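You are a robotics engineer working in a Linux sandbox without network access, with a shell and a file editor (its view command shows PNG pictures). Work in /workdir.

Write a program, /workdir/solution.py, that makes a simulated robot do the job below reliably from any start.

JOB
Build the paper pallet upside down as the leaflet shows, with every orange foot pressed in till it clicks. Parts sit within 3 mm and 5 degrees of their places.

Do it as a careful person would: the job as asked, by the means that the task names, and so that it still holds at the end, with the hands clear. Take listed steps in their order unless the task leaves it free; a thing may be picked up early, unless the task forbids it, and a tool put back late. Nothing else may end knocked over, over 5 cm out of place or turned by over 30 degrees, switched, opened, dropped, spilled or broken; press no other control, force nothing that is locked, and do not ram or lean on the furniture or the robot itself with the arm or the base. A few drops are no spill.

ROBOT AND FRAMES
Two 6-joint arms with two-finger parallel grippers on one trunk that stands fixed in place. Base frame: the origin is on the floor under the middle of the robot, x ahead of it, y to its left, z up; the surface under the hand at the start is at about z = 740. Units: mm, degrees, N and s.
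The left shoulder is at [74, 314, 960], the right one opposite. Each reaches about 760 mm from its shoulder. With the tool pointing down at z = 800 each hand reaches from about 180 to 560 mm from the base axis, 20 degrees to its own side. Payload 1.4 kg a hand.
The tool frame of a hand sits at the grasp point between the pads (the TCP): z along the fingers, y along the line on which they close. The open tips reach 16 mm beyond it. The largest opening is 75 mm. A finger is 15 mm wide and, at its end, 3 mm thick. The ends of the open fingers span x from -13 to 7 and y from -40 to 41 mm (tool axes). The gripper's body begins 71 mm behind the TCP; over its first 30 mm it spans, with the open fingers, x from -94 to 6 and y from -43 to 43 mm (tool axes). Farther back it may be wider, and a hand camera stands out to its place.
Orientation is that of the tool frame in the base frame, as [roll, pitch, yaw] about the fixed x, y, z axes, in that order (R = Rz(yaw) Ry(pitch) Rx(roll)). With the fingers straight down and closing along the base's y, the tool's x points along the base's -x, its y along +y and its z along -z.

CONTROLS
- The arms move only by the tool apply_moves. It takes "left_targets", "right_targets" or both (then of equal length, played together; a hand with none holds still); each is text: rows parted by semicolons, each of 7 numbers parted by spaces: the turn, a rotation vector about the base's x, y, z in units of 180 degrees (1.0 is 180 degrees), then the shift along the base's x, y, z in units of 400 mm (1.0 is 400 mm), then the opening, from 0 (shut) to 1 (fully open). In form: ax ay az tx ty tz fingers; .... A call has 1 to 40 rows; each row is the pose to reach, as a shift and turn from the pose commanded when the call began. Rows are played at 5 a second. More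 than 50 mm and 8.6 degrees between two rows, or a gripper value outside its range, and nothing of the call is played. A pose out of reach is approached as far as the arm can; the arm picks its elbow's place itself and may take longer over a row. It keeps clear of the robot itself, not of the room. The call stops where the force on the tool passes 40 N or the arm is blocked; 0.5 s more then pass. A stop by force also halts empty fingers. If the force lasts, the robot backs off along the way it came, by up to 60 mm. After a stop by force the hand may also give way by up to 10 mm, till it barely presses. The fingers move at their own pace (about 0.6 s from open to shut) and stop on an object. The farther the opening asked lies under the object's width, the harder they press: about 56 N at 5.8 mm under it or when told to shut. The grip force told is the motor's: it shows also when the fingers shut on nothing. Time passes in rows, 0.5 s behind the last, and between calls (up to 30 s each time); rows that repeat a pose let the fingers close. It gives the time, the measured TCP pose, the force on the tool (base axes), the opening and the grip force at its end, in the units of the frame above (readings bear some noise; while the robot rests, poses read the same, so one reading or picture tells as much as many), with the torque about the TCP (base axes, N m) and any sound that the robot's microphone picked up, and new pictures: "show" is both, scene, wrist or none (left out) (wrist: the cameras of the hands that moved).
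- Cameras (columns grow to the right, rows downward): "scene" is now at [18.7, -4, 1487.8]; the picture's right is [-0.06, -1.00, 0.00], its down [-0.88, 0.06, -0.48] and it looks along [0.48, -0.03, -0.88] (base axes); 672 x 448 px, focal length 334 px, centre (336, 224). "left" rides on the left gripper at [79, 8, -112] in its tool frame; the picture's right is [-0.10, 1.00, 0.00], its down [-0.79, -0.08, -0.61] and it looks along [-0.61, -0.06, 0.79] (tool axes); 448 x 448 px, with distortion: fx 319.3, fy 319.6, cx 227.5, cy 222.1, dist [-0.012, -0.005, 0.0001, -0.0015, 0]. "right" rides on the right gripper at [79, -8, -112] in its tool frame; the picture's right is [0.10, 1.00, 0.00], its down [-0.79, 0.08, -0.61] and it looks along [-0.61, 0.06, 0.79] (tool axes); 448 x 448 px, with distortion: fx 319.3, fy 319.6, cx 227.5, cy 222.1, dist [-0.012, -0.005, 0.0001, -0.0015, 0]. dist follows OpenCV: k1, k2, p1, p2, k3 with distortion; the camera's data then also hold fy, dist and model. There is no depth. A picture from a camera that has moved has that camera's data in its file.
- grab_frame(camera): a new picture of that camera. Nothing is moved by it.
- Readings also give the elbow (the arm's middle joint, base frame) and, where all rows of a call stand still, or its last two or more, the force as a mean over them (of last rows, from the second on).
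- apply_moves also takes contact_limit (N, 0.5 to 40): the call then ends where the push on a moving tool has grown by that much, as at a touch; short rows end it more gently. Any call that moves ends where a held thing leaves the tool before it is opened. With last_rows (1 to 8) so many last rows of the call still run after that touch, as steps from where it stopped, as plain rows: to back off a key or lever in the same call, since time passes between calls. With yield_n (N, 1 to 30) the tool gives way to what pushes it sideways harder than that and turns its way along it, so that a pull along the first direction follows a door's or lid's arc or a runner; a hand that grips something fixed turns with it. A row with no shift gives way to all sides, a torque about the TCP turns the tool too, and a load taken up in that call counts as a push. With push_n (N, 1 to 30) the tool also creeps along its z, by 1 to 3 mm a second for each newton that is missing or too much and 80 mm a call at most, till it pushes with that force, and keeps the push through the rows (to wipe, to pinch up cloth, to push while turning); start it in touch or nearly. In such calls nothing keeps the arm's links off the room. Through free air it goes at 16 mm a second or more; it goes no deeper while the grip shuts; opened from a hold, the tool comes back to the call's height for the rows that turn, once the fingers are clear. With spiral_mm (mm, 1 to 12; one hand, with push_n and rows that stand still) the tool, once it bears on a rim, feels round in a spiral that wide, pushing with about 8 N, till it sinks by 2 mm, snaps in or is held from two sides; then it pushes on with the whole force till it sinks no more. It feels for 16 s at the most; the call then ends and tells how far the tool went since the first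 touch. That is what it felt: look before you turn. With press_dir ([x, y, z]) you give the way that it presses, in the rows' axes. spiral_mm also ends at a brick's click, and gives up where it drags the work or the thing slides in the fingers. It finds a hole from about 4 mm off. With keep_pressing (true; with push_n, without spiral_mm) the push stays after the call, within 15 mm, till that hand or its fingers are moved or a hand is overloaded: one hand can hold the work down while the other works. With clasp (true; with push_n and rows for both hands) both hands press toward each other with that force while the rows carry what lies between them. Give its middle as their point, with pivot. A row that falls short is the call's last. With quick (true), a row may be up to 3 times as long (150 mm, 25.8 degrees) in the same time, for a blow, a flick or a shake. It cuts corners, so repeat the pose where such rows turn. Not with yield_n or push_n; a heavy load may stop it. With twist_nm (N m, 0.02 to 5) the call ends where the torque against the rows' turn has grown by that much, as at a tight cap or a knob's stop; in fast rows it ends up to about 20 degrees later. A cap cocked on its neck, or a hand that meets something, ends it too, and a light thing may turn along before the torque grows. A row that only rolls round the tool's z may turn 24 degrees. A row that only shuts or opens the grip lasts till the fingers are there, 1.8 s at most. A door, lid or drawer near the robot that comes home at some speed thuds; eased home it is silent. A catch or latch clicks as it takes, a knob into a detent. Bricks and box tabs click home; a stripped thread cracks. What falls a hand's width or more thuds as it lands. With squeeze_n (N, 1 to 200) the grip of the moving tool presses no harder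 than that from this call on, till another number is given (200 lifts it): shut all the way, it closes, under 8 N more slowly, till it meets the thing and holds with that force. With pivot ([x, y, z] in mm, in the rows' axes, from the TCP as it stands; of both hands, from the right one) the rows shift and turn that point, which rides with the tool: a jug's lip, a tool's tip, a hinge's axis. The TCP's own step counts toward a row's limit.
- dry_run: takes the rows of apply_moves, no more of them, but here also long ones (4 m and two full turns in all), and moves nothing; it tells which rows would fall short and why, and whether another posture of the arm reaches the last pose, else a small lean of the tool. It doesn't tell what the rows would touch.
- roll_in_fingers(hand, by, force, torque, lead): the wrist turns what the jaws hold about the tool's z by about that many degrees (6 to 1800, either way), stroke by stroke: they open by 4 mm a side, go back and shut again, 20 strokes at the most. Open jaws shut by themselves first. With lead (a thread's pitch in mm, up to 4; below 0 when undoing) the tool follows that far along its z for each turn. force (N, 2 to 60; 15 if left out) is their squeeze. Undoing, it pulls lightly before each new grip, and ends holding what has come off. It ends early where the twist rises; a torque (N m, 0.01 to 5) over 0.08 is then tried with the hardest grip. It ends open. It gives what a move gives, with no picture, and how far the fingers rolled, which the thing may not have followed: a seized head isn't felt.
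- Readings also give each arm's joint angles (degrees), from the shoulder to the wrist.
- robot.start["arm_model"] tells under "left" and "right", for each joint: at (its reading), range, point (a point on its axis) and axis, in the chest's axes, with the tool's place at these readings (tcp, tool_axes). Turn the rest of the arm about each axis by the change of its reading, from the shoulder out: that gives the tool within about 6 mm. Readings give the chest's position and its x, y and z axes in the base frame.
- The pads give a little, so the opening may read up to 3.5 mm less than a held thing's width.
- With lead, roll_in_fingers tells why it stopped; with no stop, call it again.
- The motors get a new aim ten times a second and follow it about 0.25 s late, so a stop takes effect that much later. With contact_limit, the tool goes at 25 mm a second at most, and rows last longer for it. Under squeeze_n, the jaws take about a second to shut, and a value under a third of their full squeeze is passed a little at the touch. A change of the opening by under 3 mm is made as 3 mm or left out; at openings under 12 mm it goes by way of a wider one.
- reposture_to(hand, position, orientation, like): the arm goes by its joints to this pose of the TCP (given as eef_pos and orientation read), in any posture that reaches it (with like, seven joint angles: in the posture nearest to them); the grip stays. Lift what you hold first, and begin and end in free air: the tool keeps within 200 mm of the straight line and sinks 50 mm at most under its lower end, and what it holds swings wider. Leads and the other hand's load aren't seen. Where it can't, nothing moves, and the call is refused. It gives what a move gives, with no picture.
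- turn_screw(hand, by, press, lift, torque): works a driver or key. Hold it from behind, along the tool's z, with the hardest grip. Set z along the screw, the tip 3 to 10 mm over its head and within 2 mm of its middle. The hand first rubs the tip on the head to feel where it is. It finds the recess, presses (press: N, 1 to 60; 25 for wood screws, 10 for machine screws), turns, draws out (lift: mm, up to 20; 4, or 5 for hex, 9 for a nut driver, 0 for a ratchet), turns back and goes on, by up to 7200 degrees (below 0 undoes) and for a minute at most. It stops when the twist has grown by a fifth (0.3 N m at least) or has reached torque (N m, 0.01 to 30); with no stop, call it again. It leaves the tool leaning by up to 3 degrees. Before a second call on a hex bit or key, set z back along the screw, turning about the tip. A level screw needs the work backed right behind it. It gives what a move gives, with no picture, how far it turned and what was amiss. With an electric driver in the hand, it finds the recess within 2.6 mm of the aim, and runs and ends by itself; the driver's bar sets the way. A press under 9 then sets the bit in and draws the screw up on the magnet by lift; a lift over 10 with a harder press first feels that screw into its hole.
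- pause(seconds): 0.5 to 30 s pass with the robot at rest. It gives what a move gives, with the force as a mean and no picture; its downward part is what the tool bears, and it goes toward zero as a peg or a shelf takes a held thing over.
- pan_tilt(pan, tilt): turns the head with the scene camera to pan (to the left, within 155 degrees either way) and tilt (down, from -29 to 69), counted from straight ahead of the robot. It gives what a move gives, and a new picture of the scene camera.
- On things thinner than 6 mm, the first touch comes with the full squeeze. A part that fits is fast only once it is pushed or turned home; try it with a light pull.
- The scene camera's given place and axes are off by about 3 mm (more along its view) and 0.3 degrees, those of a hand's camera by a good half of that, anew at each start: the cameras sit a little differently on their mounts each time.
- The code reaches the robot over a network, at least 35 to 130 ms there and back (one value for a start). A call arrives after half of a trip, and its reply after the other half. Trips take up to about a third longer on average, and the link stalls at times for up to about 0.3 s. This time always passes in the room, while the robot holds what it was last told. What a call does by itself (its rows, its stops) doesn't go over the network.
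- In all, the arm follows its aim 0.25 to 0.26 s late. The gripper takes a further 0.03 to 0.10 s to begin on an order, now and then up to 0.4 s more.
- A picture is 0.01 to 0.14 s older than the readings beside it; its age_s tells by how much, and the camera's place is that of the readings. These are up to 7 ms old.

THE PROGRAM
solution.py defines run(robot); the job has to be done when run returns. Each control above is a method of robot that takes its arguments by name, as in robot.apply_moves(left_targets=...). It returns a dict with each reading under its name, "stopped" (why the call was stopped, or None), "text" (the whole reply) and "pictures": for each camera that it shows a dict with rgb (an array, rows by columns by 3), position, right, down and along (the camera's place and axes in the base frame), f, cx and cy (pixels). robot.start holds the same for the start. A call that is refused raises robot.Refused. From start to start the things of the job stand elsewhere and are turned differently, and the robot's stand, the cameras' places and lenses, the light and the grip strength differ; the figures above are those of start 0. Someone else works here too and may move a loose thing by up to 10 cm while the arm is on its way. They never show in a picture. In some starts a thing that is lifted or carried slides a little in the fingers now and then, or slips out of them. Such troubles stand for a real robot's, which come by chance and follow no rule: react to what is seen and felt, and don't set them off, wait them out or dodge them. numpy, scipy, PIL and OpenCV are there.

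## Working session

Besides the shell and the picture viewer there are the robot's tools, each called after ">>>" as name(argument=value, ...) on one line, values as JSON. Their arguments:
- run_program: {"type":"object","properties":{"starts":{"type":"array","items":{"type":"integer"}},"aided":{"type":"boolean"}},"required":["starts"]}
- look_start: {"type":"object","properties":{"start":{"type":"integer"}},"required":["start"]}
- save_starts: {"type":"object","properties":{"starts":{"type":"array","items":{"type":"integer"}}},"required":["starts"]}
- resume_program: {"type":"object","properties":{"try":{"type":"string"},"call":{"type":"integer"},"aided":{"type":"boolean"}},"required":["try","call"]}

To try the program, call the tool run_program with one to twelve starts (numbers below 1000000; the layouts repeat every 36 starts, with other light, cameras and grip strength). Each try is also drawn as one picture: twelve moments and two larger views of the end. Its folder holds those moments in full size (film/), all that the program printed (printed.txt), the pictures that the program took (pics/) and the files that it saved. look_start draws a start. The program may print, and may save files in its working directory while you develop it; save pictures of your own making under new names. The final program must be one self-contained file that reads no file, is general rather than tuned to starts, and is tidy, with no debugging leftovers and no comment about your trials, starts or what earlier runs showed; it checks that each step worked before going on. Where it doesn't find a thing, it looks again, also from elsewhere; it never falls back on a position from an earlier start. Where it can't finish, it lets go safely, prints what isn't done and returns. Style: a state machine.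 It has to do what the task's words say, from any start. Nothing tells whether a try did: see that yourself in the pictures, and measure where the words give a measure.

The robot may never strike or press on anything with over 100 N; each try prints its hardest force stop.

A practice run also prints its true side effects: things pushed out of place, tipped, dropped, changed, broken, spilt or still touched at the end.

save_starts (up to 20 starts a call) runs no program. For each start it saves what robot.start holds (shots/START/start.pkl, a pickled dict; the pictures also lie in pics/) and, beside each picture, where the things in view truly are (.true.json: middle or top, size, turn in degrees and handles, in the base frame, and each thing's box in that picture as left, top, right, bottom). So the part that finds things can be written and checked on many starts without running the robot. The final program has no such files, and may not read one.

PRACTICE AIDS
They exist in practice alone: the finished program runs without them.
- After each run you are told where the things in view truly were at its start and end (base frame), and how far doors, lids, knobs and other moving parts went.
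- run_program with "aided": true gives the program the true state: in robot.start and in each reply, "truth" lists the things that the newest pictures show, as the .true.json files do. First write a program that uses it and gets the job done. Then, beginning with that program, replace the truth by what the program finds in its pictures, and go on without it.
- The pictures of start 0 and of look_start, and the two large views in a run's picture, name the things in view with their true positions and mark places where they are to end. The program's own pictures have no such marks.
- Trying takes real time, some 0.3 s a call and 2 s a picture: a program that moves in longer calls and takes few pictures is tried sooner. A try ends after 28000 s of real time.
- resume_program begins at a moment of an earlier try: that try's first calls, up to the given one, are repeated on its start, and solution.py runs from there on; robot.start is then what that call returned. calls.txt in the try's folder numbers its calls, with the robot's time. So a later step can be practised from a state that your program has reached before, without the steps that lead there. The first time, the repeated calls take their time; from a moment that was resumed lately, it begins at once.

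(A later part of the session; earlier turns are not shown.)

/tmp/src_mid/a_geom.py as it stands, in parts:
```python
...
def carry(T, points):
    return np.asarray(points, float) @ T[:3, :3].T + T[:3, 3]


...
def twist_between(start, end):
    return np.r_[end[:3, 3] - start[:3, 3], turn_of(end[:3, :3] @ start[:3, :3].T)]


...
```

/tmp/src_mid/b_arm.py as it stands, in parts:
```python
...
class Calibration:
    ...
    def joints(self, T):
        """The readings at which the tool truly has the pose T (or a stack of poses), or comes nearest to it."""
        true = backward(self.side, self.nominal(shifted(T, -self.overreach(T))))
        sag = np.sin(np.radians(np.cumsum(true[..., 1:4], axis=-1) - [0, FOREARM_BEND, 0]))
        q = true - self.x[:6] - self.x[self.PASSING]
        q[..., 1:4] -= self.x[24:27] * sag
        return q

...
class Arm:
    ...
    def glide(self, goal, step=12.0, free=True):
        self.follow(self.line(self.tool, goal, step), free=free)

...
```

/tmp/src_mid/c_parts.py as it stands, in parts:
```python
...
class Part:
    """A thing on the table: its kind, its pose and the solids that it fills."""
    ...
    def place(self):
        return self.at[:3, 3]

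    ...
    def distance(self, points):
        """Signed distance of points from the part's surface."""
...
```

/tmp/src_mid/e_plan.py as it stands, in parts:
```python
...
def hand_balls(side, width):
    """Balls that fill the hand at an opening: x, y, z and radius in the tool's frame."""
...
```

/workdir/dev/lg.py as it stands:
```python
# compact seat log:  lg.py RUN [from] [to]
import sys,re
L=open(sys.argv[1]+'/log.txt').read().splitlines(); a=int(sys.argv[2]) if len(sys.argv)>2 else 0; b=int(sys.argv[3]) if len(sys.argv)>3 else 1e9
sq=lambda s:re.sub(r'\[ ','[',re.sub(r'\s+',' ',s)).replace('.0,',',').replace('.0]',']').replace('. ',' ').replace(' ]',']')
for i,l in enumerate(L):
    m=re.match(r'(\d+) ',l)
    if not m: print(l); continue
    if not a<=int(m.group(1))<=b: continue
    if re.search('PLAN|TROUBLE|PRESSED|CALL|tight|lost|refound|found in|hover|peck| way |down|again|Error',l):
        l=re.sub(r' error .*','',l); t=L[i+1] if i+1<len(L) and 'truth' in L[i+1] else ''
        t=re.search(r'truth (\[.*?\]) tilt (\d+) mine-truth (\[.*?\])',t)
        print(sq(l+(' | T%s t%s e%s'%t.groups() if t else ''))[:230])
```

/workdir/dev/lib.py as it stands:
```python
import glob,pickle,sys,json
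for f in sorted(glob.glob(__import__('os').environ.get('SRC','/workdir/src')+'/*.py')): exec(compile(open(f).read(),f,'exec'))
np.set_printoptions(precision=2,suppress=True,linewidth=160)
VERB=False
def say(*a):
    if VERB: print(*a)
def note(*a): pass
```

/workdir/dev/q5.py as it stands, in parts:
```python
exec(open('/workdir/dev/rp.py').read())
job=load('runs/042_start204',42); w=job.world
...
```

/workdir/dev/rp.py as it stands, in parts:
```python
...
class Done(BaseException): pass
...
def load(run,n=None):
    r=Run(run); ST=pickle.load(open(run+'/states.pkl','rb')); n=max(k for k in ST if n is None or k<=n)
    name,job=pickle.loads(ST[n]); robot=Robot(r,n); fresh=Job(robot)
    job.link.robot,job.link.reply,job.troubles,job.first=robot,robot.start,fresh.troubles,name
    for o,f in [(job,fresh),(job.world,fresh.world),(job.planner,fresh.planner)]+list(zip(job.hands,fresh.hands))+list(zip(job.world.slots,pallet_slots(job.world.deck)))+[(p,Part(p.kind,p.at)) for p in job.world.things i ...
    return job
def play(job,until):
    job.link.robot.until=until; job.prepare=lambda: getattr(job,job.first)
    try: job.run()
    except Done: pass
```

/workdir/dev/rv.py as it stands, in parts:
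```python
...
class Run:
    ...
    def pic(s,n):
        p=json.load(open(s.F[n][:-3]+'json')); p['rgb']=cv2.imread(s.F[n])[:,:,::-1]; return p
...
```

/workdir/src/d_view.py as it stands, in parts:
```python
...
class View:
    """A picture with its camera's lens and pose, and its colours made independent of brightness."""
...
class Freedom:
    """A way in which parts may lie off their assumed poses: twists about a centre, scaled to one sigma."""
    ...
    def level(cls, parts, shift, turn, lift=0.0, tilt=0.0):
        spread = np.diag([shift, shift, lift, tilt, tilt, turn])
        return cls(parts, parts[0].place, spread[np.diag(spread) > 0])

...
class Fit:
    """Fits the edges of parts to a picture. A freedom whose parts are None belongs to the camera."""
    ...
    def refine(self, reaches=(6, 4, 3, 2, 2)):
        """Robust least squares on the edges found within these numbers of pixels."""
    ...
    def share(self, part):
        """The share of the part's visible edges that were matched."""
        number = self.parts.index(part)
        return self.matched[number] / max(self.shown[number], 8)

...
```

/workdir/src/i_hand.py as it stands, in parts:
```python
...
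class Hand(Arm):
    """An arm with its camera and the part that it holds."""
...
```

```bash
cd /workdir; cat dev/rv.py; cat dev/harness.py 2>/dev/null | head -120; ls dev
```

```text
exec(open('/workdir/dev/lib.py').read())
def note(*a): pass
class Run:
    def __init__(s,d):
        s.d=d; s.N,s.C=pickle.load(open(d+'/notes.pkl','rb'))
        files=sorted([f for f in glob.glob(d+'/pics/*.png') if '/000_' not in f],key=lambda f:int(f.split('/')[-1].split('_')[0]))
        s.F=dict(zip([k+1 for k,c in enumerate(s.C) if c[0] in('grab_frame','pan_tilt')],files))
    def pic(s,n):
        p=json.load(open(s.F[n][:-3]+'json')); p['rgb']=cv2.imread(s.F[n])[:,:,::-1]; return p
    def get(s,note):
        v=View(s.pic(note['n'])); v.camera=note['camera'].copy(); v.free=np.unpackbits(note['free'])[:v.free.size].reshape(v.free.shape).copy()
        return v,[Part(k,a.copy()) for k,a in note['parts']]
    def note(s,n,tag): return [x for x in s.N if x['n']==n and x['tag']==tag][-1]
def draw(v,fit,sc=2.0):
    im=np.clip(255*(v.rgb[:,:,::-1]/255)**.75,0,255).astype(np.uint8); im=cv2.resize(im,None,fx=sc,fy=sc,interpolation=cv2.INTER_CUBIC).copy()
    if hasattr(fit,'debug'):
        for p,fo,o in zip(v.pixels(fit.debug[0]),fit.debug[4],fit.debug[5]):
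            cv2.circle(im,tuple(np.round(((p+.5)*sc-.5)*8).astype(int).tolist()),8,(0,0,255) if not fo else (0,255,255) if abs(o)>1 else (0,255,0),-1,cv2.LINE_AA,3)
    return im
def sheet(ims,n=None):
    n=n or min(len(ims),int(1800/ims[0].shape[1])); ims=list(ims)
    while len(ims)%n: ims.append(ims[0]*0)
    cv2.imwrite('/workdir/dev/a.png',np.vstack([np.hstack(ims[i:i+n]) for i in range(0,len(ims),n)]))


import pickle as _pickle, time as _time, traceback as _tb
np.set_printoptions(precision=1, suppress=True, linewidth=200)
_LOG = open('log.txt', 'w'); _N = [0]; _NOTES = []; _TRUTH = [None]; _T0 = _time.time(); _CALLS = []; _CAM = [None]
def say(*a): print(_N[0], *a, file=_LOG, flush=True)
def logcall(name, arguments, reply):
    _N[0] += 1
    if name == 'grab_frame': _TRUTH[0] = reply.get('truth'); _CAM[0] = arguments['camera']
    extra = {k: v for k, v in reply.items() if not k.startswith(('left_', 'right_', 'chest', 'head ')) and 'allow' not in k and 'mean force' not in k
             and k not in ('text', 'time', 'pictures', 'truth', 'taken', 'stops so far') and not k.startswith('stopped in') and v}
    if extra: say('   CALL', name, {k: v for k, v in arguments.items() if 'targets' not in k}, extra)
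    _CALLS.append((name, arguments, {k: v for k, v in reply.items() if k not in ('pictures', 'text')}))
def note(tag, view, fit):
    d = getattr(fit, 'debug', None)
    _NOTES.append(dict(n=_N[0], cam=_CAM[0], tag=tag, camera=view.camera.copy(), parts=[(p.kind, p.at.copy()) for p in fit.parts], free=np.packbits(view.free),
                       px=None if d is None else view.pixels(d[0]).astype(np.float32), found=None if d is None else d[4], off=None if d is None else d[5].astype(np.float32)))
_TDECK = [None]
def _to_mine(world):
    for t in _TRUTH[0] or []:
        if t['name'] == 'pallet deck': _TDECK[0] = t
    t = _TDECK[0]
    return np.zeros(3) if t is None else np.r_[world.deck.place[:2] - t['centre'][:2], 0]
def _near(part, shift):
    ts = [t for t in _TRUTH[0] or [] if t['name'] == 'pallet ' + part.kind]
    return min(ts, key=lambda t: np.linalg.norm(part.place - shift - t['centre'])) if ts else None
def compare(hand, part):
    shift = _to_mine(hand.world); t = _near(part, shift)
    if t: say('      truth', t['centre'], 'tilt', t['tilt'], 'mine-truth', part.place - shift - t['centre'], 'my tilt %.1f' % angle_between(part.axis, UP), 'deck', _TDECK[0]['centre'][:2], _TDECK[0]['yaw'])
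def compare_world(world):
    if not _TRUTH[0]: return
    shift = _to_mine(world); bad = []
    for p in world.parts:
        t = _near(p, shift)
        if t is None or np.linalg.norm(p.place - shift - t['centre']) > 6: bad.append((p.kind, p.place.round().tolist(), t and (t['centre'], t['tilt'])))
    say('   world', _TDECK[0]['centre'], _TDECK[0]['yaw'], shift[:2], 'missing', [world.missing(k) for k in STEPS], 'bad', bad)
import sys as _sys, types as _types, os as _os
_mod = _sys.modules['sol'] = _types.ModuleType('sol'); _STATES = {}; _own = Part.__module__
for _k, _v in list(globals().items()):
    if isinstance(_v, type) and _v.__module__ == _own: _v.__module__ = 'sol'; setattr(_mod, _k, _v)
RESUME = None
def checkpoint(job, state):
    if state.__name__ not in ('plan', 'press'): return
    keep = job.link.robot, job.link.reply, job.troubles, [h.sight for h in job.hands]
    job.link.robot = job.link.reply = job.troubles = job.failed = None
    for h in job.hands: h.sight = None
    _STATES[_N[0]] = _pickle.dumps((state.__name__, job))
    job.link.robot, job.link.reply, job.troubles = keep[:3]
    for h, s in zip(job.hands, keep[3]): h.sight = s
def _patch(old, new):
    for k, v in vars(new).items(): vars(old).setdefault(k, v)
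def resumed(robot):
    name, job = _pickle.loads(_pickle.load(open('/workdir/runs/%s/states.pkl' % RESUME[0], 'rb'))[RESUME[1]])
    fresh = Job(robot); job.link.robot, job.link.reply, job.troubles = robot, robot.start, fresh.troubles
    for o, n in [(job, fresh), (job.world, fresh.world), (job.planner, fresh.planner)] + list(zip(job.hands, fresh.hands)) + list(zip(job.world.slots, pallet_slots(job.world.deck))) + [(p, Part(p.kind, p.at)) for p in job.world.things if p.kind in SOLIDS]: _patch(o, n)
    job.mishaps = 0; _TDECK[0] = dict(centre=job.world.deck.place.round().tolist(), yaw=0)
    def prepare():
        del job.prepare
        for hand in job.hands: hand.refresh(); hand.follow([hand.q], rest=1)
        return getattr(job, RESUME[2] if len(RESUME) > 2 else name)
    job.prepare = prepare; job.run()
MOST_MISHAPS = 12
_run = run
def run(robot):
    try: (resumed if RESUME else _run)(robot)
    except Exception: say(_tb.format_exc()); print(_tb.format_exc()[-600:])
    finally:
        _pickle.dump(_STATES, open('states.pkl', 'wb')); _pickle.dump((_NOTES, _CALLS), open('notes.pkl', 'wb')); print('calls', _N[0], 'robot s', [c[2]['time'] for c in _CALLS if 'time' in c[2]][-1], 'real s', round(_time.time() - _T0), 'cpu', round(_time.process_time()))
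a.png
a1.py
b.png
b1.py
b2.py
b3.py
b4.py
base0.txt
base1.txt
build.py
c0.py
c1.py
c2.py
cal1.pkl
cal1.py
cal2.py
cal3.py
cal4.py
e1.py
e10.py
e11.py
e12.py
e2.py
e3.py
e4.py
e40.py
e5.py
e6.py
e7.py
e8.py
e9.py
ed.py
far.py
g0.py
h1.py
h2.py
harness.py
hv.py
hv2.py
k0.py
l1.py
l2.py
lg.py
lib.py
lib0.py
m1.py
m2.py
m3.py
m4.py
m5.py
m6.py
m7.py
mont.py
o0.txt
o1.txt
ov.py
p1.py
p10.py
p2.py
p3.py
p4.py
p5.py
p6.py
p7.py
p8.py
p9.py
press.pkl
q1.py
q10.py
q11.py
q12.py
q13.py
q14.py
q15.py
q16.py
q17.py
q18.py
q19.py
q2.py
q20.py
q21.py
q22.py
q23.py
q24.py
q25.py
q26.py
q27.py
q28.py
q29.py
q3.py
q4.py
q5.py
q6.py
q7.py
q8.py
q9.py
r1.py
r10.py
r11.py
r12.py
r13.py
r14.py
r15.py
r2.py
r3.py
r4.py
r5.py
r6.py
r7.py
r8.py
r9.py
rp.py
rv.py
s1.py
s2.py
s3.py
s4.py
s5.py
sheet.py
smoke.py
st.py
t1.py
t2.py
t3.py
t4.py
t5.py
t6.py
top.py
v0.py
x0.py
x1.py
x2.py
x3.py
x4.py
x5.py
```

```bash
cd /workdir; cat > dev/tk.py <<'E'
# truth track: tk.py RUN kind zmin [from to]: prints poses of that kind that are new (above zmin)
import sys,pickle,numpy as np
N,C=pickle.load(open(sys.argv[1]+'/notes.pkl','rb')); kind=sys.argv[2]; zmin=float(sys.argv[3]); a=int(sys.argv[4]) if len(sys.argv)>4 else 0; b=int(sys.argv[5]) if len(sys.argv)>5 else 1e9
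seen=[]
for n,c in enumerate(C,1):
    if c[0]!='grab_frame': continue
    for t in c[2].get('truth') or []:
        if t['name']!='pallet '+kind or not zmin<=t['centre'][2]<835: continue
        v=np.r_[t['centre'],t['tilt']]
        if not any(np.abs(v-s).max()<2.5 for s in seen):
            seen.append(v)
            if a<=n<=b: print(n,c[1]['camera'],t['centre'],'tilt',t['tilt'],'yaw',t.get('yaw'))
E
python dev/tk.py runs/042_start200 runner 790; python dev/lg.py runs/042_start200 300 520 | grep -v hover | cut -c1-170 | head -70
```

```text
150 right [355.0, -433.0, 816.0] tilt 1 yaw -93.0
154 right [330.0, 68.0, 829.0] tilt 8 yaw -88.0
156 right [326.0, 68.0, 826.0] tilt 7 yaw -88.0
158 right [328.0, 72.0, 813.0] tilt 0 yaw -88.0
171 right [347.0, -345.0, 817.0] tilt 0 yaw -92.0
175 right [335.0, -93.0, 829.0] tilt 8 yaw -88.0
177 right [332.0, -89.0, 826.0] tilt 8 yaw -88.0
179 right [334.0, -88.0, 812.0] tilt 0 yaw -88.0
192 right [358.0, -569.0, 815.0] tilt 0 yaw -92.0
196 right [340.0, -251.0, 828.0] tilt 7 yaw -88.0
200 right [340.0, -247.0, 813.0] tilt 0 yaw -88.0
307 == set_down
311 down [59 7.7 77.2 1.7 -18.5 2] 74.0
313 down [63.8 -0.7 74.4 0.3 -20.4 1.7] 71.2
317 lost foot [397.5 -9.8 801] [60.] [23.]
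317 PLAN foot left [516.5 38.5 761] -> [440 300 761.] a35 l-108 s6 k18 1.4
319 refound 0.5867675341525167 (array([513.1, 30.1, 761]), array([0.9, -0.4, 0.1]))
319 TROUBLE a foot lies otherwise than planned
328 lost foot [236.5 -168.1 781] [61.] [27.]
346 PLAN foot right [517 30.6 761] -> [440 -450 761.] a35 l-108 s6 k-18 1.8
350 refound 0.6853333320882585 (array([517.1, 37.4, 761]), array([0.8, -0.6, 0.1]))
350 TROUBLE a foot lies otherwise than planned
353 PLAN foot left [671 380.8 761] -> [440 300 761.] a8 l84 s11 k0 1.9
361 == set_down
365 down [0.4 1.4 -1.1 -0.1 0.2 0.1] -1.2
369 PLAN foot left [442.3 294.2 761.3] -> [242.9 -11.5 801] a35 l30 s0 k0 4.1
376 again [-2 -0.3 -0.7]
379 == set_down
383 down [-0.4 0.2 3.2 -0.5 0.7 0.4] 2.9
385 down [-1.6 -1.2 3.6 -1 0.9 0.3] 3.2
389 lost foot [234 -167.7 781] [58.] [34.]
389 PLAN foot left [241.7 -35.9 801] -> [222.9 68.1 829] slot a35 l-6 s0 k0 0.3
391 refound 0.0 None
391 TROUBLE a foot is not where it was
393 lost foot [233.6 -167.4 781] [59.] [34.]
393 PLAN foot left [233.9 -167.5 781] -> [440 300 761.] a8 l72 s6 k0 0.8
395 refound 0.0 None
395 TROUBLE a foot lies otherwise than planned
398 lost foot [246 -159.7 780.3] [37.] [18.]
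398 lost foot [225 -213.9 781] [57.] [33.]
398 PLAN foot right [233.6 -167.4 781] -> [440 -450 761.] a-14 l-96 s6 k18 1.5
400 refound 0.6872887689549968 (array([245.3, -164.2, 781]), array([0.1, 1 , 0.1]))
400 TROUBLE a foot lies otherwise than planned
403 lost foot [245.9 -168.3 784.7] [41.] [18.]
403 lost foot [225 -213.9 781] [56.] [32.]
403 PLAN foot left [234 -167.7 781] -> [440 300 761.] a8 l72 s6 k0 1.8
405 refound 0.0 None
405 TROUBLE a foot lies otherwise than planned
408 lost foot [220.3 -154.3 823.5] [40.] [15.]
408 lost foot [224.9 -213.4 781] [56.] [30.]
408 PLAN foot left [245.8 -11.3 801] -> [223.2 68 829] slot a35 l-6 s0 k0 0.2
418 way [0 0 0.] [0 0 0.]
424 peck 1 [2.7 -1.6 20.4 -0.5 -1.2 0] [20.4] [-0.6 -0.3 1.4] | T[217, 70, 851] t1 e[2.8 0 -1.6]
430 PLAN foot left [234 -167.4 781] -> [440 300 761.] a-14 l48 s6 k0 1.7
432 refound 0.45612463695662364 (array([206.4, -219.1, 781]), array([-0.8, 0.6, 0.1]))
432 TROUBLE a foot lies otherwise than planned
435 lost foot [219.4 -160.8 800.6] [59.] [22.]
435 PLAN foot left [234.2 -168.7 781] -> [440 300 761.] a-14 l60 s6 k-18 1.9
437 refound 0.4966386395692825 (array([204.4, -217 , 781]), array([0.9, -0.5, 0.1]))
437 TROUBLE a foot is not where it was
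464 PLAN foot left [517.8 30.1 761] -> [440 300 761.] a35 l-108 s6 k-18 2.1
466 refound 0.6158610970344183 (array([518.1, 30.6, 761]), array([0.9, -0.5, 0.1]))
471 again [23.6 -12.9 4.2]
474 == set_down
480 down [0.7 0.4 2.2 -0.2 -0.1 0.2] 2.3
482 down [0.5 0.4 -0.4 -0.1 -0.1 0.3] -0.4
486 PLAN foot left [440.8 283.6 761.1] -> [445.3 62.6 829] slot a35 l-54 s0 k0 1.3
493 again [0.6 -2.5 -10.6]
498 way [0 0 0.] [0 0 0.]
508 peck 1 [3 -6.1 25.2 0.2 0.2 -0] [25.2] [0.1 0.4 3.4] | T[442, 64, 852] t2 e[0.2 6.2 2.2]
512 TROUBLE a foot is not where it was let go
514 lost core [445.1 61.6 780] seated 0.660117878192534
514 lost runner [333.6 62 812] [129.] [17.]
514 lost foot [223.7 60.3 791] [18.] [0.]
514 lost foot [225.2 -214.6 781] [79.] [43.]
514 PLAN core left [441.1 89.7 782] -> [445.1 62.5 780] slot a16 l32 s0 k0 1.5
518 TROUBLE a core lies otherwise than planned
```

```bash
cd /workdir; python dev/tk.py runs/042_start200 runner 740 201 520;  python dev/tk.py runs/042_start200 core 740 201 520; python - <<'E'
import pickle
N,C=pickle.load(open('/workdir/runs/042_start200/notes.pkl','rb'))
for n in range(484,516):
    c=C[n-1]
    if c[0]=='grab_frame': print(n,c[1]['camera'],[(t['name'][7:],t['centre'],t['tilt']) for t in c[2].get('truth') or [] if t['name'] in('pallet runner','pallet deck')])
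E
```

```text
476 left [330.0, 114.0, 788.0] tilt 17 yaw -70.0
486 scene [222.0, 74.0, 785.0] tilt 17 yaw 160.0
508 left [438.0, 75.0, 781.0] tilt 4 yaw -106.0
512 left [453.0, 52.0, 781.0] tilt 90 yaw -142.0
486 scene [('deck', [333.0, -87.0, 750.0], 0), ('runner', [333.0, -88.0, 812.0], 0), ('runner', [330.0, 114.0, 788.0], 17), ('runner', [339.0, -248.0, 812.0], 0)]
488 left [('deck', [333.0, -87.0, 750.0], 0), ('runner', [333.0, -88.0, 812.0], 0), ('runner', [330.0, 114.0, 788.0], 17), ('runner', [339.0, -248.0, 812.0], 0)]
490 left [('deck', [333.0, -87.0, 750.0], 0), ('runner', [333.0, -88.0, 812.0], 0), ('runner', [330.0, 114.0, 788.0], 17), ('runner', [339.0, -248.0, 812.0], 0)]
496 left [('deck', [333.0, -87.0, 750.0], 0), ('runner', [333.0, -88.0, 812.0], 0), ('runner', [329.0, 114.0, 789.0], 18), ('runner', [340.0, -248.0, 812.0], 0)]
498 left [('deck', [333.0, -87.0, 750.0], 0), ('runner', [333.0, -88.0, 812.0], 0), ('runner', [329.0, 114.0, 789.0], 18), ('runner', [340.0, -248.0, 812.0], 0)]
500 left [('deck', [333.0, -87.0, 750.0], 0), ('runner', [333.0, -88.0, 812.0], 0), ('runner', [329.0, 114.0, 789.0], 18), ('runner', [340.0, -248.0, 812.0], 0)]
502 left [('deck', [333.0, -87.0, 750.0], 0), ('runner', [333.0, -88.0, 812.0], 0), ('runner', [329.0, 114.0, 789.0], 18), ('runner', [340.0, -248.0, 812.0], 0)]
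504 left [('deck', [333.0, -87.0, 750.0], 0), ('runner', [333.0, -88.0, 812.0], 0), ('runner', [329.0, 114.0, 789.0], 18), ('runner', [340.0, -248.0, 812.0], 0)]
506 left [('deck', [333.0, -87.0, 750.0], 0), ('runner', [333.0, -88.0, 812.0], 0), ('runner', [329.0, 114.0, 789.0], 18), ('runner', [340.0, -248.0, 812.0], 0)]
508 left [('deck', [333.0, -87.0, 750.0], 0), ('runner', [333.0, -88.0, 812.0], 0), ('runner', [329.0, 114.0, 789.0], 18), ('runner', [340.0, -248.0, 812.0], 0)]
512 left [('deck', [333.0, -87.0, 750.0], 0), ('runner', [333.0, -88.0, 812.0], 0), ('runner', [329.0, 114.0, 789.0], 18), ('runner', [340.0, -248.0, 812.0], 0)]
514 scene [('deck', [333.0, -87.0, 750.0], 0), ('runner', [333.0, -88.0, 812.0], 0), ('runner', [329.0, 114.0, 789.0], 18), ('runner', [340.0, -248.0, 812.0], 0)]
```

```bash
cd /workdir; grep -E "^(46[4-9]|47[0-8]) " runs/042_start200/log.txt | cut -c1-220; python dev/ov.py runs/042_start200 466,468,473,476 1.0 raw
```

```text
464 == plan
464 PLAN foot left [517.8  30.1 761. ] -> [440. 300. 761.]  a35 l-108 s6 k-18 2.1
464 == sight
466    look d13/13 r11/11 r11/11 c1/1 f37/54 [ 0.8 -2.6  1.6 -0.1 -0.5 -0.4]
466    refound 0.6158610970344183 (array([518.1,  30.6, 761. ]), array([ 0.9, -0.5,  0.1]))
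466       fit 0.69 [54.] [-0.1  0.1  0.2 -0.  -0.   0. ]
466       fit 0.98 [50.] [-4.1  2.8 10.3  5.2 12.5 -1.1]
466 == take
466    found [-3.7  3.1 10.3  5.2 12.5 -0.9] gap 10.3
468    look d16/16 r23/30 c0/0 f45/45 f2/2 [ 0.2 -0.   1.3 -0.  -0.1 -0.2]
469    approach [ 19.8 -12.7  -1.2]
471    again [ 23.6 -12.9   4.2]
472    gripped 41.9
474       fit 0.1 [48.] [ 0.   0.6  0.7 -0.  -0.3  0.4]
474       fit 0.36 [39.] [2.  0.9 0.8 4.9 8.5 8.3]
474    look d19/20 r9/10 c1/1 [ 0.5 -0.3  0.  -0.1 -0.1 -0.1]
474 == set_down
476       fit 0.09 [47.] [ 0.7  0.9  0.5 -1.1  0.4  0.6]
476       fit 0.88 [40.] [ 3.6  2.7 -3.   6.4 -1.8 11.2]
476    look IMPLAUSIBLE  [ 0.  0.  0. -0. -0. -0.]
478       fit 0.92 [40.] [-0.1  0.   0.1  0.  -0.   0.2]
478    look IMPLAUSIBLE  [ 0. -0.  0.  0. -0. -0.]
478    room 9.3 0.0
```

View /workdir/dev/a.png

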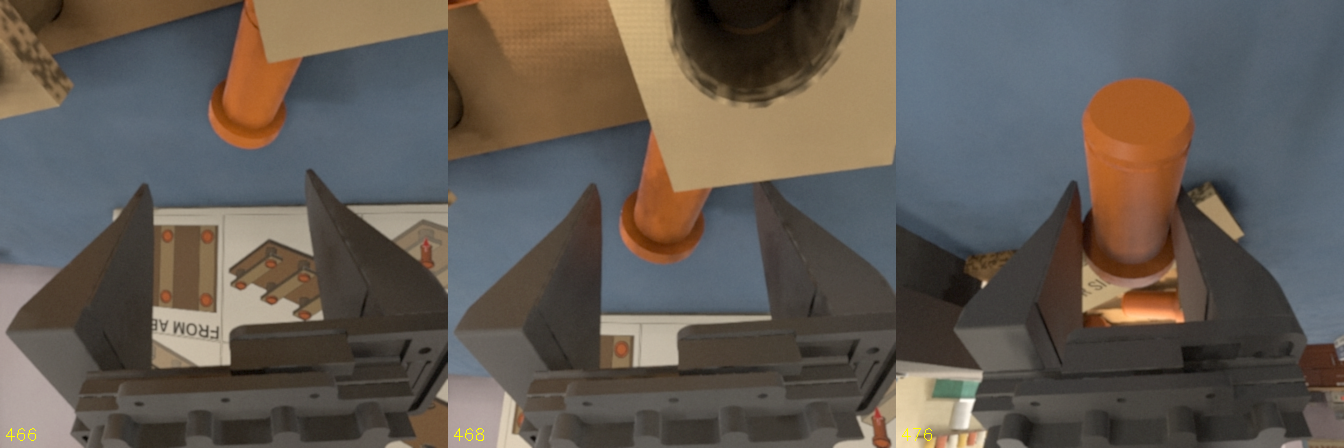

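```bash
cd /workdir; cat src/e_plan.py
```

```text
# ------------------------------------------------------------------ grasps

DOWN = np.diag([-1.0, 1, -1])
PAD = np.array([-3.0, 0, 1])
FINGER_END = 16.0
ROBOT_BODY = [Part("robot", pose((0, 0, 585)), [(np.array([166.0, 440, 300]), 0.0, False)]),
              Part("robot", pose((0, 0, 1200)), [(np.array([60.0, 60, 400]), 0.0, True)])] + [
              Part("robot", pose(arm_base(side)), [(np.array([55.0, 55, 90]), 0.0, True)]) for side in SIDES]


def finger_rows(width):
    """Slices through a finger, from its tip back: z, least and greatest x, inner and outer y."""
    z = np.array([14.0, 4, -8, -21, -35, -49, -63])
    back = np.interp(z, [-58, -48, -35, -20, 0, 16], [-95, -80, -59, -39, -16, -6])
    return np.c_[z, back, np.full(7, 6.0), np.full(7, width / 2), width / 2 + 4 + 0.3 * (14 - z)]


def hand_balls(side, width):
    """Balls that fill the hand at an opening: x, y, z and radius in the tool's frame."""
    balls = [(x, y, -84, 18) for x in (-80, -56, -32, -8) for y in (-28, 0, 28)]
    balls += [(-44, 0, -125, 38), (-44, 0, -190, 68), (25, 0, -128, 12), (55, 0, -128, 12), (87, 8 * SIDES[side], -123, 20)]
    for z, back, front, inner, outer in finger_rows(width):
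        radius = (outer - inner) / 2
        for x in np.linspace(back + radius, front - radius, 2 if z > 0 else 4):
            balls += [(x, sense * (inner + radius), z, radius) for sense in (-1, 1)]
    return np.array(balls)


def part_balls(part):
    if part.kind == "runner":
        return np.array([(x, y, 0, 11) for x in np.linspace(-142, 142, 15) for y in (-20, 0, 20)])
    return np.array([(0, 0, z, 26) for z in ((-24, 0, 28) if part.kind == "foot" else (-16, 16))])


def clearance(tools, balls, obstacles):
    """For each tool pose, the least gap between its balls and the table or the obstacles, up to 30."""
    points = (tools[:, :3, :3] @ balls[:, :3].T + tools[:, :3, 3:]).transpose(0, 2, 1).reshape(-1, 3)
    radii = np.tile(balls[:, 3], len(tools))
    low, high = points.T - radii - 30, points.T + radii + 30
    gaps = np.minimum(points[:, 2] - TABLE - radii, 30)
    for obstacle in obstacles:
        least, most = obstacle.bounds()
        near = np.flatnonzero((low[0] < most[0]) & (high[0] > least[0]) & (low[1] < most[1]) & (high[1] > least[1])
                              & (low[2] < most[2]))
        gaps[near] = np.minimum(gaps[near], obstacle.distance(points[near]) - radii[near] - obstacle.margin)
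    return gaps.reshape(len(tools), -1).min(axis=1)


def first_touch(tools, balls, part):
    """The middle of the ball that first meets the part as the tool goes through these poses."""
    points = np.array([carry(tool, balls[:, :3]) for tool in tools])
    gaps = part.distance(points) - balls[:, 3]
    step = np.maximum(gaps.min(axis=1), 0).argmin()
    return points[step, gaps[step].argmin()]


class Grasp:
    """A way to hold a part: how far along it, how the hand leans against it, and the width held.

    An awkward grasp may also stop short of the part's middle, or close askew to it.
    With no width, it is a touch with the tips of the shut fingers.
    """

    def __init__(self, along, lean, width, cost=0.0, short=0.0, skew=0.0):
        self.along, self.lean, self.width, self.cost, self.short, self.skew = along, lean, width, cost, short, skew
        self.opening = 72 if skew else min(width + 16, 72) if width else 0
        self.point = PAD + short * UP if width else np.array([-6 * np.sign(lean), 0, FINGER_END])

    def tools(self, part, side):
        """The tool poses that hold the part in this way."""
        turn = rot_y(self.lean) @ DOWN
        if part.kind == "runner":
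            tip = FINGER_END * math.cos(math.radians(self.lean)) + 6 * abs(math.sin(math.radians(self.lean)))
            return part.at @ SPINS[[0, len(SPINS) // 2]] @ pose((self.along, 0, tip - 4.5), turn)
        first = UP if abs(part.axis[2]) < 0.8 else part.place - arm_base(side)
        across = unit(np.cross(part.axis, first))
        frame = pose(part.place + part.axis * self.along, np.c_[np.cross(across, part.axis), across, part.axis])
        return frame @ SPINS @ pose(turn=rot_x(self.skew) @ turn) @ pose(-self.point)


def hole_slant(along, lean):
    """How slantwise the hand's camera sees the best hole of a runner that is held in this way; infinite if it sees none."""
    holes = (np.array([[-HOLE_OUT, 0, 0], [HOLE_OUT, 0, 0]]) - [along, 0, 0]) @ rot_y(lean) @ DOWN
    angles = np.degrees(np.arctan2(79 - holes[:, 0], 115 + holes[:, 2]))
    return np.where((angles > 9) & (angles < 51), np.abs(angles - lean), np.inf).min()


SPINS = np.array([pose(turn=rot_z(angle)) for angle in range(0, 360, 12)])
GRASPS = {
    "core": [Grasp(16, lean, 44, 0.004 * abs(lean)) for lean in range(-64, 65, 8)]
            + [Grasp(21, lean, 44, 0.5 + (short / 11) ** 2, short) for lean in (-56, -62, -66, -69) for short in (7, 13, 19)],
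    "foot": [Grasp(35, lean, 48, 0.008 * abs(lean)) for lean in range(-84, 85, 6)],
    "runner": [Grasp(along, lean, 58, 0.01 * abs(along) + (hole_slant(along, lean) / 50) ** 2)
               for along in range(-90, 91, 15) for lean in range(-45, 28, 9) if hole_slant(along, lean) < 90],
}
PRESSES = [Grasp(FOOT_HALF, lean, 0) for lean in range(-60, 31, 3)]
STROKE, HOOK = Grasp(0, 0, 0), Grasp(0, 0, 0)
AWKWARD_GRASPS = {
    "core": [Grasp(along, lean, 44, (short / 11) ** 2, short) for along in (-16, 0, 16, 23) for short in (0, 7, 13, 19)
             for lean in range(-132, 133, 6)],
    "foot": [Grasp(along, sense * lean, width, (short / 9) ** 2 + (skew / 22) ** 2, short, skew)
             for along, width in ((35, 48), (8, 34), (-14, 34), (-30, 34)) for short in (0, 6, 11) for skew in (0, -18, 18, -34, 34)
             for lean in range(24, 157, 12) for sense in (-1, 1) if short < 11 or width < 48]
            + [Grasp(-34, lean, 34, 2.4 + (skew / 22) ** 2, 14, skew) for lean in range(-153, -131, 3) for skew in range(-24, 25, 8)],
    "runner": [Grasp(along, lean, 58, 0.01 * abs(along)) for along in range(-125, 126, 25) for lean in range(-60, 61, 15)],
}


def backed_off(tools, share=1.0):
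    """Where the hand waits and looks before it goes in to these poses."""
    return shifted(tools, share * (35 * UP - 55 * tools[..., :3, 2]))


def reach_costs(arm, tools, width, obstacles):
    """How awkward it is to go to each pose, back off from it and lift from it; infinite if it can't be done."""
    ways = np.array([tools, backed_off(tools, 0.35), backed_off(tools), raised(tools, 70)])
    beyond = arm.calibration.overreach(ways)
    ways[..., :3, 3] -= beyond
    beyond = np.linalg.norm(beyond, axis=-1)
    joints = arm.calibration.joints(ways)
    room = np.minimum(joint_room(joints[0]), joint_room(joints[1:]).min(axis=0) + 2)
    costs = np.full(len(tools), np.inf)
    fit = np.flatnonzero((room > 3) & (beyond[0] == 0) & (beyond[1] < 4) & (tools[:, 2, 2] < 0.15))
    if len(fit):
        gap = clearance(ways[:3, fit].reshape(-1, 4, 4), hand_balls(arm.side, width), obstacles).reshape(3, -1).min(axis=0)
        lean = np.arccos(-tools[fit, 2, 2].clip(-1, 1))
        bend = np.degrees(np.sqrt((arm.calibration.slack(tools[fit]) + 1.8) / 64.5)) - 8
        costs[fit] = (np.where(gap > 0.5, 2.5 * np.exp(-gap.clip(0) / 4), np.inf) + 2 * np.exp(-room[fit] / 8)
                      + 2 * np.exp(-bend / 10) + 0.6 * lean ** 2 + 0.5 * np.abs(tools[fit, 2, 1]) + tools[fit, 2, 1] ** 2)
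    for failed in arm.failed_poses:
        costs += np.exp(-(((tools - failed)[:, :3] / [0.4, 0.4, 0.4, 40]) ** 2).sum(axis=(1, 2)))
    return costs


class Stand:
    """A pose in which a part rests, with the cost and the best tool pose for each arm and grasp there."""

    def __init__(self, part, arms, grasps, obstacles, cost=0.0):
        self.part, self.cost = part, cost
        self.options = [(arm, grasp) for arm in arms for grasp in grasps]
        tools = np.array([grasp.tools(part, arm.side) for arm, grasp in self.options])
        costs = np.empty(tools.shape[:2])
        for arm, opening in {(arm, grasp.opening) for arm, grasp in self.options}:
            these = [(a, grasp.opening) == (arm, opening) for a, grasp in self.options]
            costs[these] = reach_costs(arm, tools[these].reshape(-1, 4, 4), opening, obstacles).reshape(-1, tools.shape[1])
        self.costs = costs.min(axis=1) + [grasp.cost / 2 for _, grasp in self.options]
        self.tools = tools[np.arange(len(tools)), costs.argmin(axis=1)]


class Transfer:
    """One arm taking a part at one tool pose and putting it down at another."""

    def __init__(self, part, arm, grasp, take, put, cost, goal=None):
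        self.part, self.arm, self.grasp, self.take, self.put = part, arm, grasp, take, put
        self.cost, self.origin, self.goal, self.slot = cost, part.at, goal, None

    @classmethod
    def between(cls, source, target):
        costs = source.costs + target.costs + source.cost + target.cost
        best = int(costs.argmin())
        return cls(source.part, *source.options[best], source.tools[best], target.tools[best], costs[best], target.part.at)


def cheapest_route(sources, relays, targets):
    """The cheapest chain of up to three transfers from a source to a target: its cost and its first transfer."""
    onward = {target: 0.0 for target in targets}
    for _ in range(2):
        onward.update({relay: min(Transfer.between(relay, stand).cost + rest for stand, rest in onward.items())
                       for relay in relays})
    routes = [(Transfer.between(source, stand), rest) for source in sources for stand, rest in onward.items()]
    return min(((first.cost + rest, first) for first, rest in routes), key=lambda route: route[0], default=(np.inf, None))
```

```bash
cd /workdir; cat src/b_arm.py
```

```text
# --------------------------------------------------------------------- arm

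class Calibration:
    """Kalman filter on how the true tool pose differs from the one that is read.

    State: joint offsets (6), passing joint errors (6), base shift and tilt (6),
    tool shift and turn (6), sag of shoulder, elbow and wrist (3) and more or less backlash (6).
    """

    PASSING = slice(6, 12)
    SPREAD = np.r_[1, 1.5, 2, 2, 2, 3, [0.18] * 6, 6, 6, 3, 0.3, 0.3, 0.01, 2, 2, 2, 0.3, 0.3, 0.01, 1, 1, 0.7,
                   [0.08] * 6]
    BACKLASH = np.array([0.17, 0.07, 0.07, 0.09, 0.09, 0.09])

    def __init__(self, side):
        self.side = side
        self.x = np.zeros(len(self.SPREAD))
        self.P = np.diag(self.SPREAD ** 2)

    @property
    def backlash(self):
        return np.maximum(self.BACKLASH + self.x[27:], 0)

    def _joint_errors(self, q, way, x):
        sag = np.sin(np.radians(np.cumsum(q[1:4]) - [0, FOREARM_BEND, 0]))
        return x[:6] + x[self.PASSING] - (self.BACKLASH + x[27:]) * way + np.r_[0, x[24:27] * sag, 0, 0]

    def _frames(self, x):
        base = pose(arm_base(self.side))
        return nudged(base, x[12:18]) @ inverse(base), nudged(np.eye(4), x[18:24])

    def tool(self, q, way=0, x=None):
        """True tool pose at the readings q, reached with the joints moving that way."""
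        x = self.x if x is None else x
        base, tool = self._frames(x)
        return base @ forward(self.side, q + self._joint_errors(q, way, x)) @ tool

    def nominal(self, T):
        base, tool = self._frames(self.x)
        return inverse(base) @ T @ inverse(tool)

    def slack(self, T):
        """How much farther the arm may stretch at true tool poses; it sways if it is read as far straighter than it is."""
        true, read = (np.hypot(*arm_plane(self.side, at)[2:]) for at in (T, self.nominal(T)))
        return LONGEST_REACH - np.maximum(true, read + np.maximum(np.maximum(read - true, 0) ** 2 / 34 - 1.8, 0))

    def overreach(self, T):
        """The shifts by which true tool poses lie beyond reach."""
        azimuth, _, out, up = arm_plane(self.side, T)
        way = unit(np.stack([out * np.cos(azimuth), out * np.sin(azimuth), up], axis=-1))
        return way * np.maximum(-self.slack(T), 0)[..., None]

    def joints(self, T):
        """The readings at which the tool truly has the pose T (or a stack of poses), or comes nearest to it."""
        true = backward(self.side, self.nominal(shifted(T, -self.overreach(T))))
        sag = np.sin(np.radians(np.cumsum(true[..., 1:4], axis=-1) - [0, FOREARM_BEND, 0]))
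        q = true - self.x[:6] - self.x[self.PASSING]
        q[..., 1:4] -= self.x[24:27] * sag
        return q

    def travelled(self, by):
        keep = np.ones(len(self.x))
        keep[self.PASSING] = np.exp(-np.abs(by).max() / 40 - np.minimum(np.abs(by), 1) * 0.1)
        self.x *= keep
        self.P = self.P * np.outer(keep, keep) + np.diag((1 - keep ** 2) * self.SPREAD ** 2)

    def distrust(self):
        """Allows for a larger error of the joints where the arm stands now."""
        self.P[self.PASSING, self.PASSING] += np.eye(6) * 0.6 ** 2

    def _slope(self, q, way):
        here = self.tool(q, way)
        steps = np.eye(len(self.x)) * 0.01
        return np.array([twist_between(here, self.tool(q, way, self.x + s)) for s in steps]).T / 0.01

    def doubt(self, q, way):
        slope = self._slope(q, way)
        return slope @ self.P @ slope.T

    def learn(self, q, way, seen, doubt_after):
        """Takes in a tool pose and its covariance that were fitted from the present doubt."""
        slope = self._slope(q, way)
        before = slope @ self.P @ slope.T
        gain = self.P @ slope.T @ np.linalg.inv(before)
        for _ in range(3):
            self.x = self.x + gain @ twist_between(self.tool(q, way), seen)
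        self.P = self.P - gain @ (before - doubt_after) @ gain.T


class Mishap(Exception):
    """A step did not go as meant."""


class Link:
    """The robot's controls, with the last readings and all that was heard."""

    def __init__(self, robot):
        self.robot, self.reply, self.sounds, self.arms = robot, robot.start, [], []

    def call(self, name, **arguments):
        reply = getattr(self.robot, name)(**arguments)
        logcall(name, arguments, reply)  #DEV
        if reply.get("heard"):
            self.sounds.append(str(reply["heard"]))
        if "left_eef_pos" in reply:
            self.reply = reply
            for arm in self.arms:
                arm.refresh()
        return reply

    @property
    def clicks(self):
        return sum(sound.count("snap") for sound in self.sounds)

    def view(self, camera):
        return View(self.call("grab_frame", camera=camera)["pictures"][camera])


class Arm:
    """Moves one arm by true tool poses, leading each joint by what its friction holds back."""

    STIFFNESS = np.array([80.0, 80, 80, 10, 10, 10])

    def __init__(self, link, side):
        self.link, self.side = link, side
        self.calibration = Calibration(side)
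        self.q = self._read_joints()
        self.aim, self.aim_known = self.q.copy(), True
        self.way = np.zeros(6)
        self.bias = np.array([0, -0.2, -0.1, -0.1, 0, 0])
        self.drag = np.array([0.45, 1.2, 0.8, 0.8, 0.65, 0.6])
        self.opening, self.failed_poses = 75.0, []
        link.arms.append(self)

    def _read_joints(self):
        return np.delete(np.array(self.link.reply[self.side + "_joint angles"], float), 2)

    def refresh(self):
        """Takes the joints from the pose reading, which is finer than the joint readings."""
        read = self._read_joints()
        fine = backward(self.side, self.read_pose())
        q = np.clip(fine, read - 0.06, read + 0.06) if np.all(np.abs(fine - read) < 1) else read
        self.calibration.travelled(np.where(np.abs(q - self.q) > 0.1, q - self.q, 0))
        self.way = np.clip(self.way + (q - self.q) / 0.2, -1, 1)
        self.q = q

    def read_pose(self):
        reply = self.link.reply
        turn = Rotation.from_euler("xyz", reply[self.side + "_orientation"], degrees=True)
        return pose(reply[self.side + "_eef_pos"], turn.as_matrix())

    @property
    def tool(self):
        return self.calibration.tool(self.q, self.way)

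    @property
    def width(self):
        return self.link.reply[self.side + "_width"]

    @property
    def force(self):
        return np.array(self.link.reply[self.side + "_force"])

    def _rows_between(self, last, aim):
        count = 1
        while True:
            rows = [last + (aim - last) * k / count for k in range(count + 1)]
            poses = [forward(self.side, row) for row in rows]
            steps = np.array([twist_between(a, b) for a, b in zip(poses, poses[1:])])
            excess = max(np.linalg.norm(steps[:, :3], axis=1).max() / 48, np.linalg.norm(steps[:, 3:], axis=1).max() / 8.4,
                         np.abs(aim - last).max() / count / 10)
            if excess <= 1:
                return rows[1:]
            count = max(count + 1, int(count * excess))

    def play(self, aims, **options):
        """Plays joint aims as rows."""
        rows = [row for last, aim in zip([self.aim] + list(aims), aims) for row in self._rows_between(last, aim)]
        for first in range(0, len(rows), 40):
            batch, origin = rows[first:first + 40], forward(self.side, self.aim)
            steps = [twist_between(origin, forward(self.side, aim)) for aim in batch]
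            text = "; ".join(" ".join("%.5f" % v for v in (*s[3:] / 180, *s[:3] / 400, self.opening / 75)) for s in steps)
            reply = self.link.call("apply_moves", **{self.side + "_targets": text}, **options)
            self.aim = batch[-1]
            short = any("out of reach" in key for key in reply)
            if reply["stopped"] or short:
                self.aim, self.aim_known = self.q + self.bias, False
            if reply["stopped"] or short and np.abs(steps).max() > 0.01:
                raise Mishap("the %s arm stopped: %s" % (self.side, reply["stopped"] or "out of reach"))

    def lead(self, q):
        """How far each joint's aim has to run ahead of it; the shoulder rubs harder the more it bears."""
        out = np.linalg.norm(arm_chain(self.side, q)[1][3, :2] - arm_base(self.side)[:2])
        return self.drag * [1, max(out, 230) / 340, 1, 1, 1, 1]

    def follow(self, path, rest=1, free=True):
        """Leads the joints through these angles; in free air it learns from where they come to rest."""
        play = self.calibration.backlash
        aims, last, way, run = [], self.q - play * self.way, self.way * 0.6, np.zeros(6)
        for q in path:
            moving = np.abs(q - last) > 0.08
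            run = np.where(moving, np.where(run * (q - last) > 0, run, 0) + q - last, run)
            way, last = np.where(moving, np.sign(q - last), way), np.where(moving, q, last)
            aims.append(np.clip(last + self.bias + way * (self.lead(q) + play), JOINT_LOW + 0.3, JOINT_HIGH - 0.3))
        self.play(aims + aims[-1:] * rest)
        self.way = np.where(np.abs(run) > 0.35, np.sign(run), self.way)
        if free and self.aim_known:
            miss = np.where(np.abs(way) == 1, np.clip(last + way * play - self.q, -1, 1), 0)
            self.bias += 0.3 * miss
            self.drag = np.clip(self.drag + 0.08 * way * miss, 0.2, 1.8)
        elif free:
            self.aim, self.aim_known = self.q + self.bias + way * self.lead(self.q), True

    def line(self, start, goal, step):
        """Joint angles along the straight way between two tool poses."""
        twist = twist_between(start, goal)
        count = int(max(np.linalg.norm(twist[:3]), 4 * np.linalg.norm(twist[3:])) / step) + 1
        return list(self.calibration.joints(np.array([nudged(start, twist * k / count) for k in range(1, count + 1)])))

    def glide(self, goal, step=12.0, free=True):
        self.follow(self.line(self.tool, goal, step), free=free)

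    def descend(self, goal, height):
        """Comes down to a pose from this height, each time in the same way, so that its miss repeats."""
        top = raised(goal, height)
        rise = self.line(self.tool, raised(self.tool, max(0.0, top[2, 3] - self.tool[2, 3])), 12)
        way_down = self.line(top, goal, 3.5)
        start = self.calibration.joints(top)
        still = np.abs(way_down[-1] - start) < 0.4
        aside = start - 0.8 * still * np.where(way_down[-1] - start < -0.05, -1, 1)
        self.follow(rise + [aside, aside, start] + way_down, free=False)

    def bearing(self, force):
        """The change of the joints' aims that makes the tool bear down, slantwise where that spares the weak wrist."""
        here = forward(self.side, self.q)[:3, 3]
        levers = np.array([forward(self.side, self.q + step)[:3, 3] - here for step in np.eye(6) * 0.01]) / math.radians(0.01)
        down, out = (np.degrees(force * levers @ way / 1000 / self.STIFFNESS)
                     for way in (-UP, unit((here - arm_base(self.side)) * [1, 1, 0])))
        change = down + out * np.clip((np.clip(down[3], -5, 5) - down[3]) / out[3], -0.3, 0.3)
        return np.r_[change[:3], np.clip(change[3:], -6, 6)]

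    def grip(self, opening, rows=4, **options):
        self.opening = opening
        self.play([self.aim] * rows, **options)
```

```bash
cd /workdir; cat > dev/q30.py <<'E'
exec(open('/workdir/dev/rp.py').read())
VERB=False
job=load('runs/042_start200',464)
h=job.hands[0]
oa=Hand.approach
def ap(self,goal,within):
    balls=hand_balls(self.side,self.opening)
    def rep(tag,T):
        pts=carry(T,balls[:,:3]); out=[]
        for ob in self.obstacles:
            g=ob.distance(pts)-balls[:,3]; k=g.argmin()
            if g[k]<25: out.append((ob.kind,ob.place.round(),round(g[k],1),balls[k].round()))
        print(tag,T[:3,3].round(1),out)
    rep('start',self.tool); rep('goal',goal); print(goal.round(2))
    self.glide(goal,6,free=False); rep('end',self.tool); print(twist_between(goal,self.tool).round(1),self.force,self.q,self.calibration.joints(goal).round(1))
    raise Done()
Hand.approach=ap
play(job,480)
E
python dev/q30.py
```

```text
start [509.9  37.7 794.9] [('foot', array([514.,  32., 771.]), np.float64(15.8), array([ 4., 38., 14.,  2.]))]
goal [541.2  17.1 773.2] [('foot', array([514.,  32., 771.]), np.float64(12.0), array([  2., -40.,   4.,   4.]))]
[[ -0.98   0.15   0.08 541.18]
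 [  0.14   0.97  -0.19  17.13]
 [ -0.11  -0.18  -0.98 773.18]
 [  0.     0.     0.     1.  ]]
end [521.4  29.8 774.4] [('foot', array([514.,  32., 771.]), np.float64(6.6), array([-10., -40.,   4.,   4.]))]
[-19.8  12.7   1.2  -0.3  -0.9   0.2] [-2.3  1.9  0.5] [26.99 71.03 39.54 56.4  82.56 22.68] [27.1 71.1 40.2 56.6 82.4 22.7]
```

```bash
cd /workdir; cat > dev/q31.py <<'E'
exec(open('/workdir/dev/rp.py').read())
VERB=False
for run in sorted(glob.glob('runs/04[12]_*'))[int(sys.argv[1])::2]:
    r=Run(run); ST=pickle.load(open(run+'/states.pkl','rb')); out=[]; low=(1,0)
    for n in sorted(ST):
        if r.C[n-1][0]!='grab_frame' or r.C[n-1][1]['camera']!='scene': continue
        name,job=pickle.loads(ST[n]); w=job.world
        sl=[s for s in w.slots if s.kind=='runner' and s.part and any(s in o.supports for o in w.slots if o.part)]
        if not sl: continue
        v=View(r.pic(n)); v.camera=v.camera@w.scene_error
        for s in sl:
            p=Part('runner',s.part.at); fit=Fit(v,[p],[Freedom.level([p],1.5,1)],[t for t in w.things if t is not s.part]).refine((3,2,2))
            low=min(low,(round(fit.share(p),2),round(s.best_match,2)))
            if fit.share(p)<max(0.55,s.best_match-0.15): out.append((n,round(fit.share(p),2),round(s.best_match,2)))
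    print(run,[float(x) for x in low],[[float(x) for x in o] for o in out][:6])
E
(python dev/q31.py 0 > dev/o0.txt & python dev/q31.py 1 > dev/o1.txt; wait); cat dev/o0.txt dev/o1.txt | cut -c1-200
```

```text
runs/041_start116 [0.85, 0.99] []
runs/041_start122 [0.98, 1.0] []
runs/041_start128 [0.89, 0.99] []
runs/041_start148 [0.96, 1.0] []
runs/041_start152 [0.87, 0.96] []
runs/041_start178 [0.93, 1.0] []
runs/042_start116 [0.96, 1.0] []
runs/042_start201 [1.0, 0.0] []
runs/042_start203 [0.81, 0.97] [[451.0, 0.81, 0.97]]
runs/042_start205 [1.0, 0.0] []
runs/042_start207 [0.62, 0.8] [[532.0, 0.62, 0.8]]
runs/042_start209 [0.81, 0.99] [[410.0, 0.82, 0.99], [426.0, 0.81, 0.99], [452.0, 0.81, 0.99]]
runs/041_start121 [0.43, 0.79] [[652.0, 0.43, 0.79]]
runs/041_start124 [0.89, 0.93] []
runs/041_start129 [0.92, 1.0] []
runs/041_start150 [0.89, 0.99] []
runs/041_start173 [0.63, 0.78] [[400.0, 0.63, 0.78]]
runs/041_start188 [0.96, 0.98] []
runs/042_start200 [0.09, 1.0] [[486.0, 0.09, 1.0]]
runs/042_start202 [1.0, 0.0] []
runs/042_start204 [1.0, 0.0] []
runs/042_start206 [0.98, 1.0] []
runs/042_start208 [0.99, 1.0] []
runs/042_start210 [0.89, 1.0] []
```

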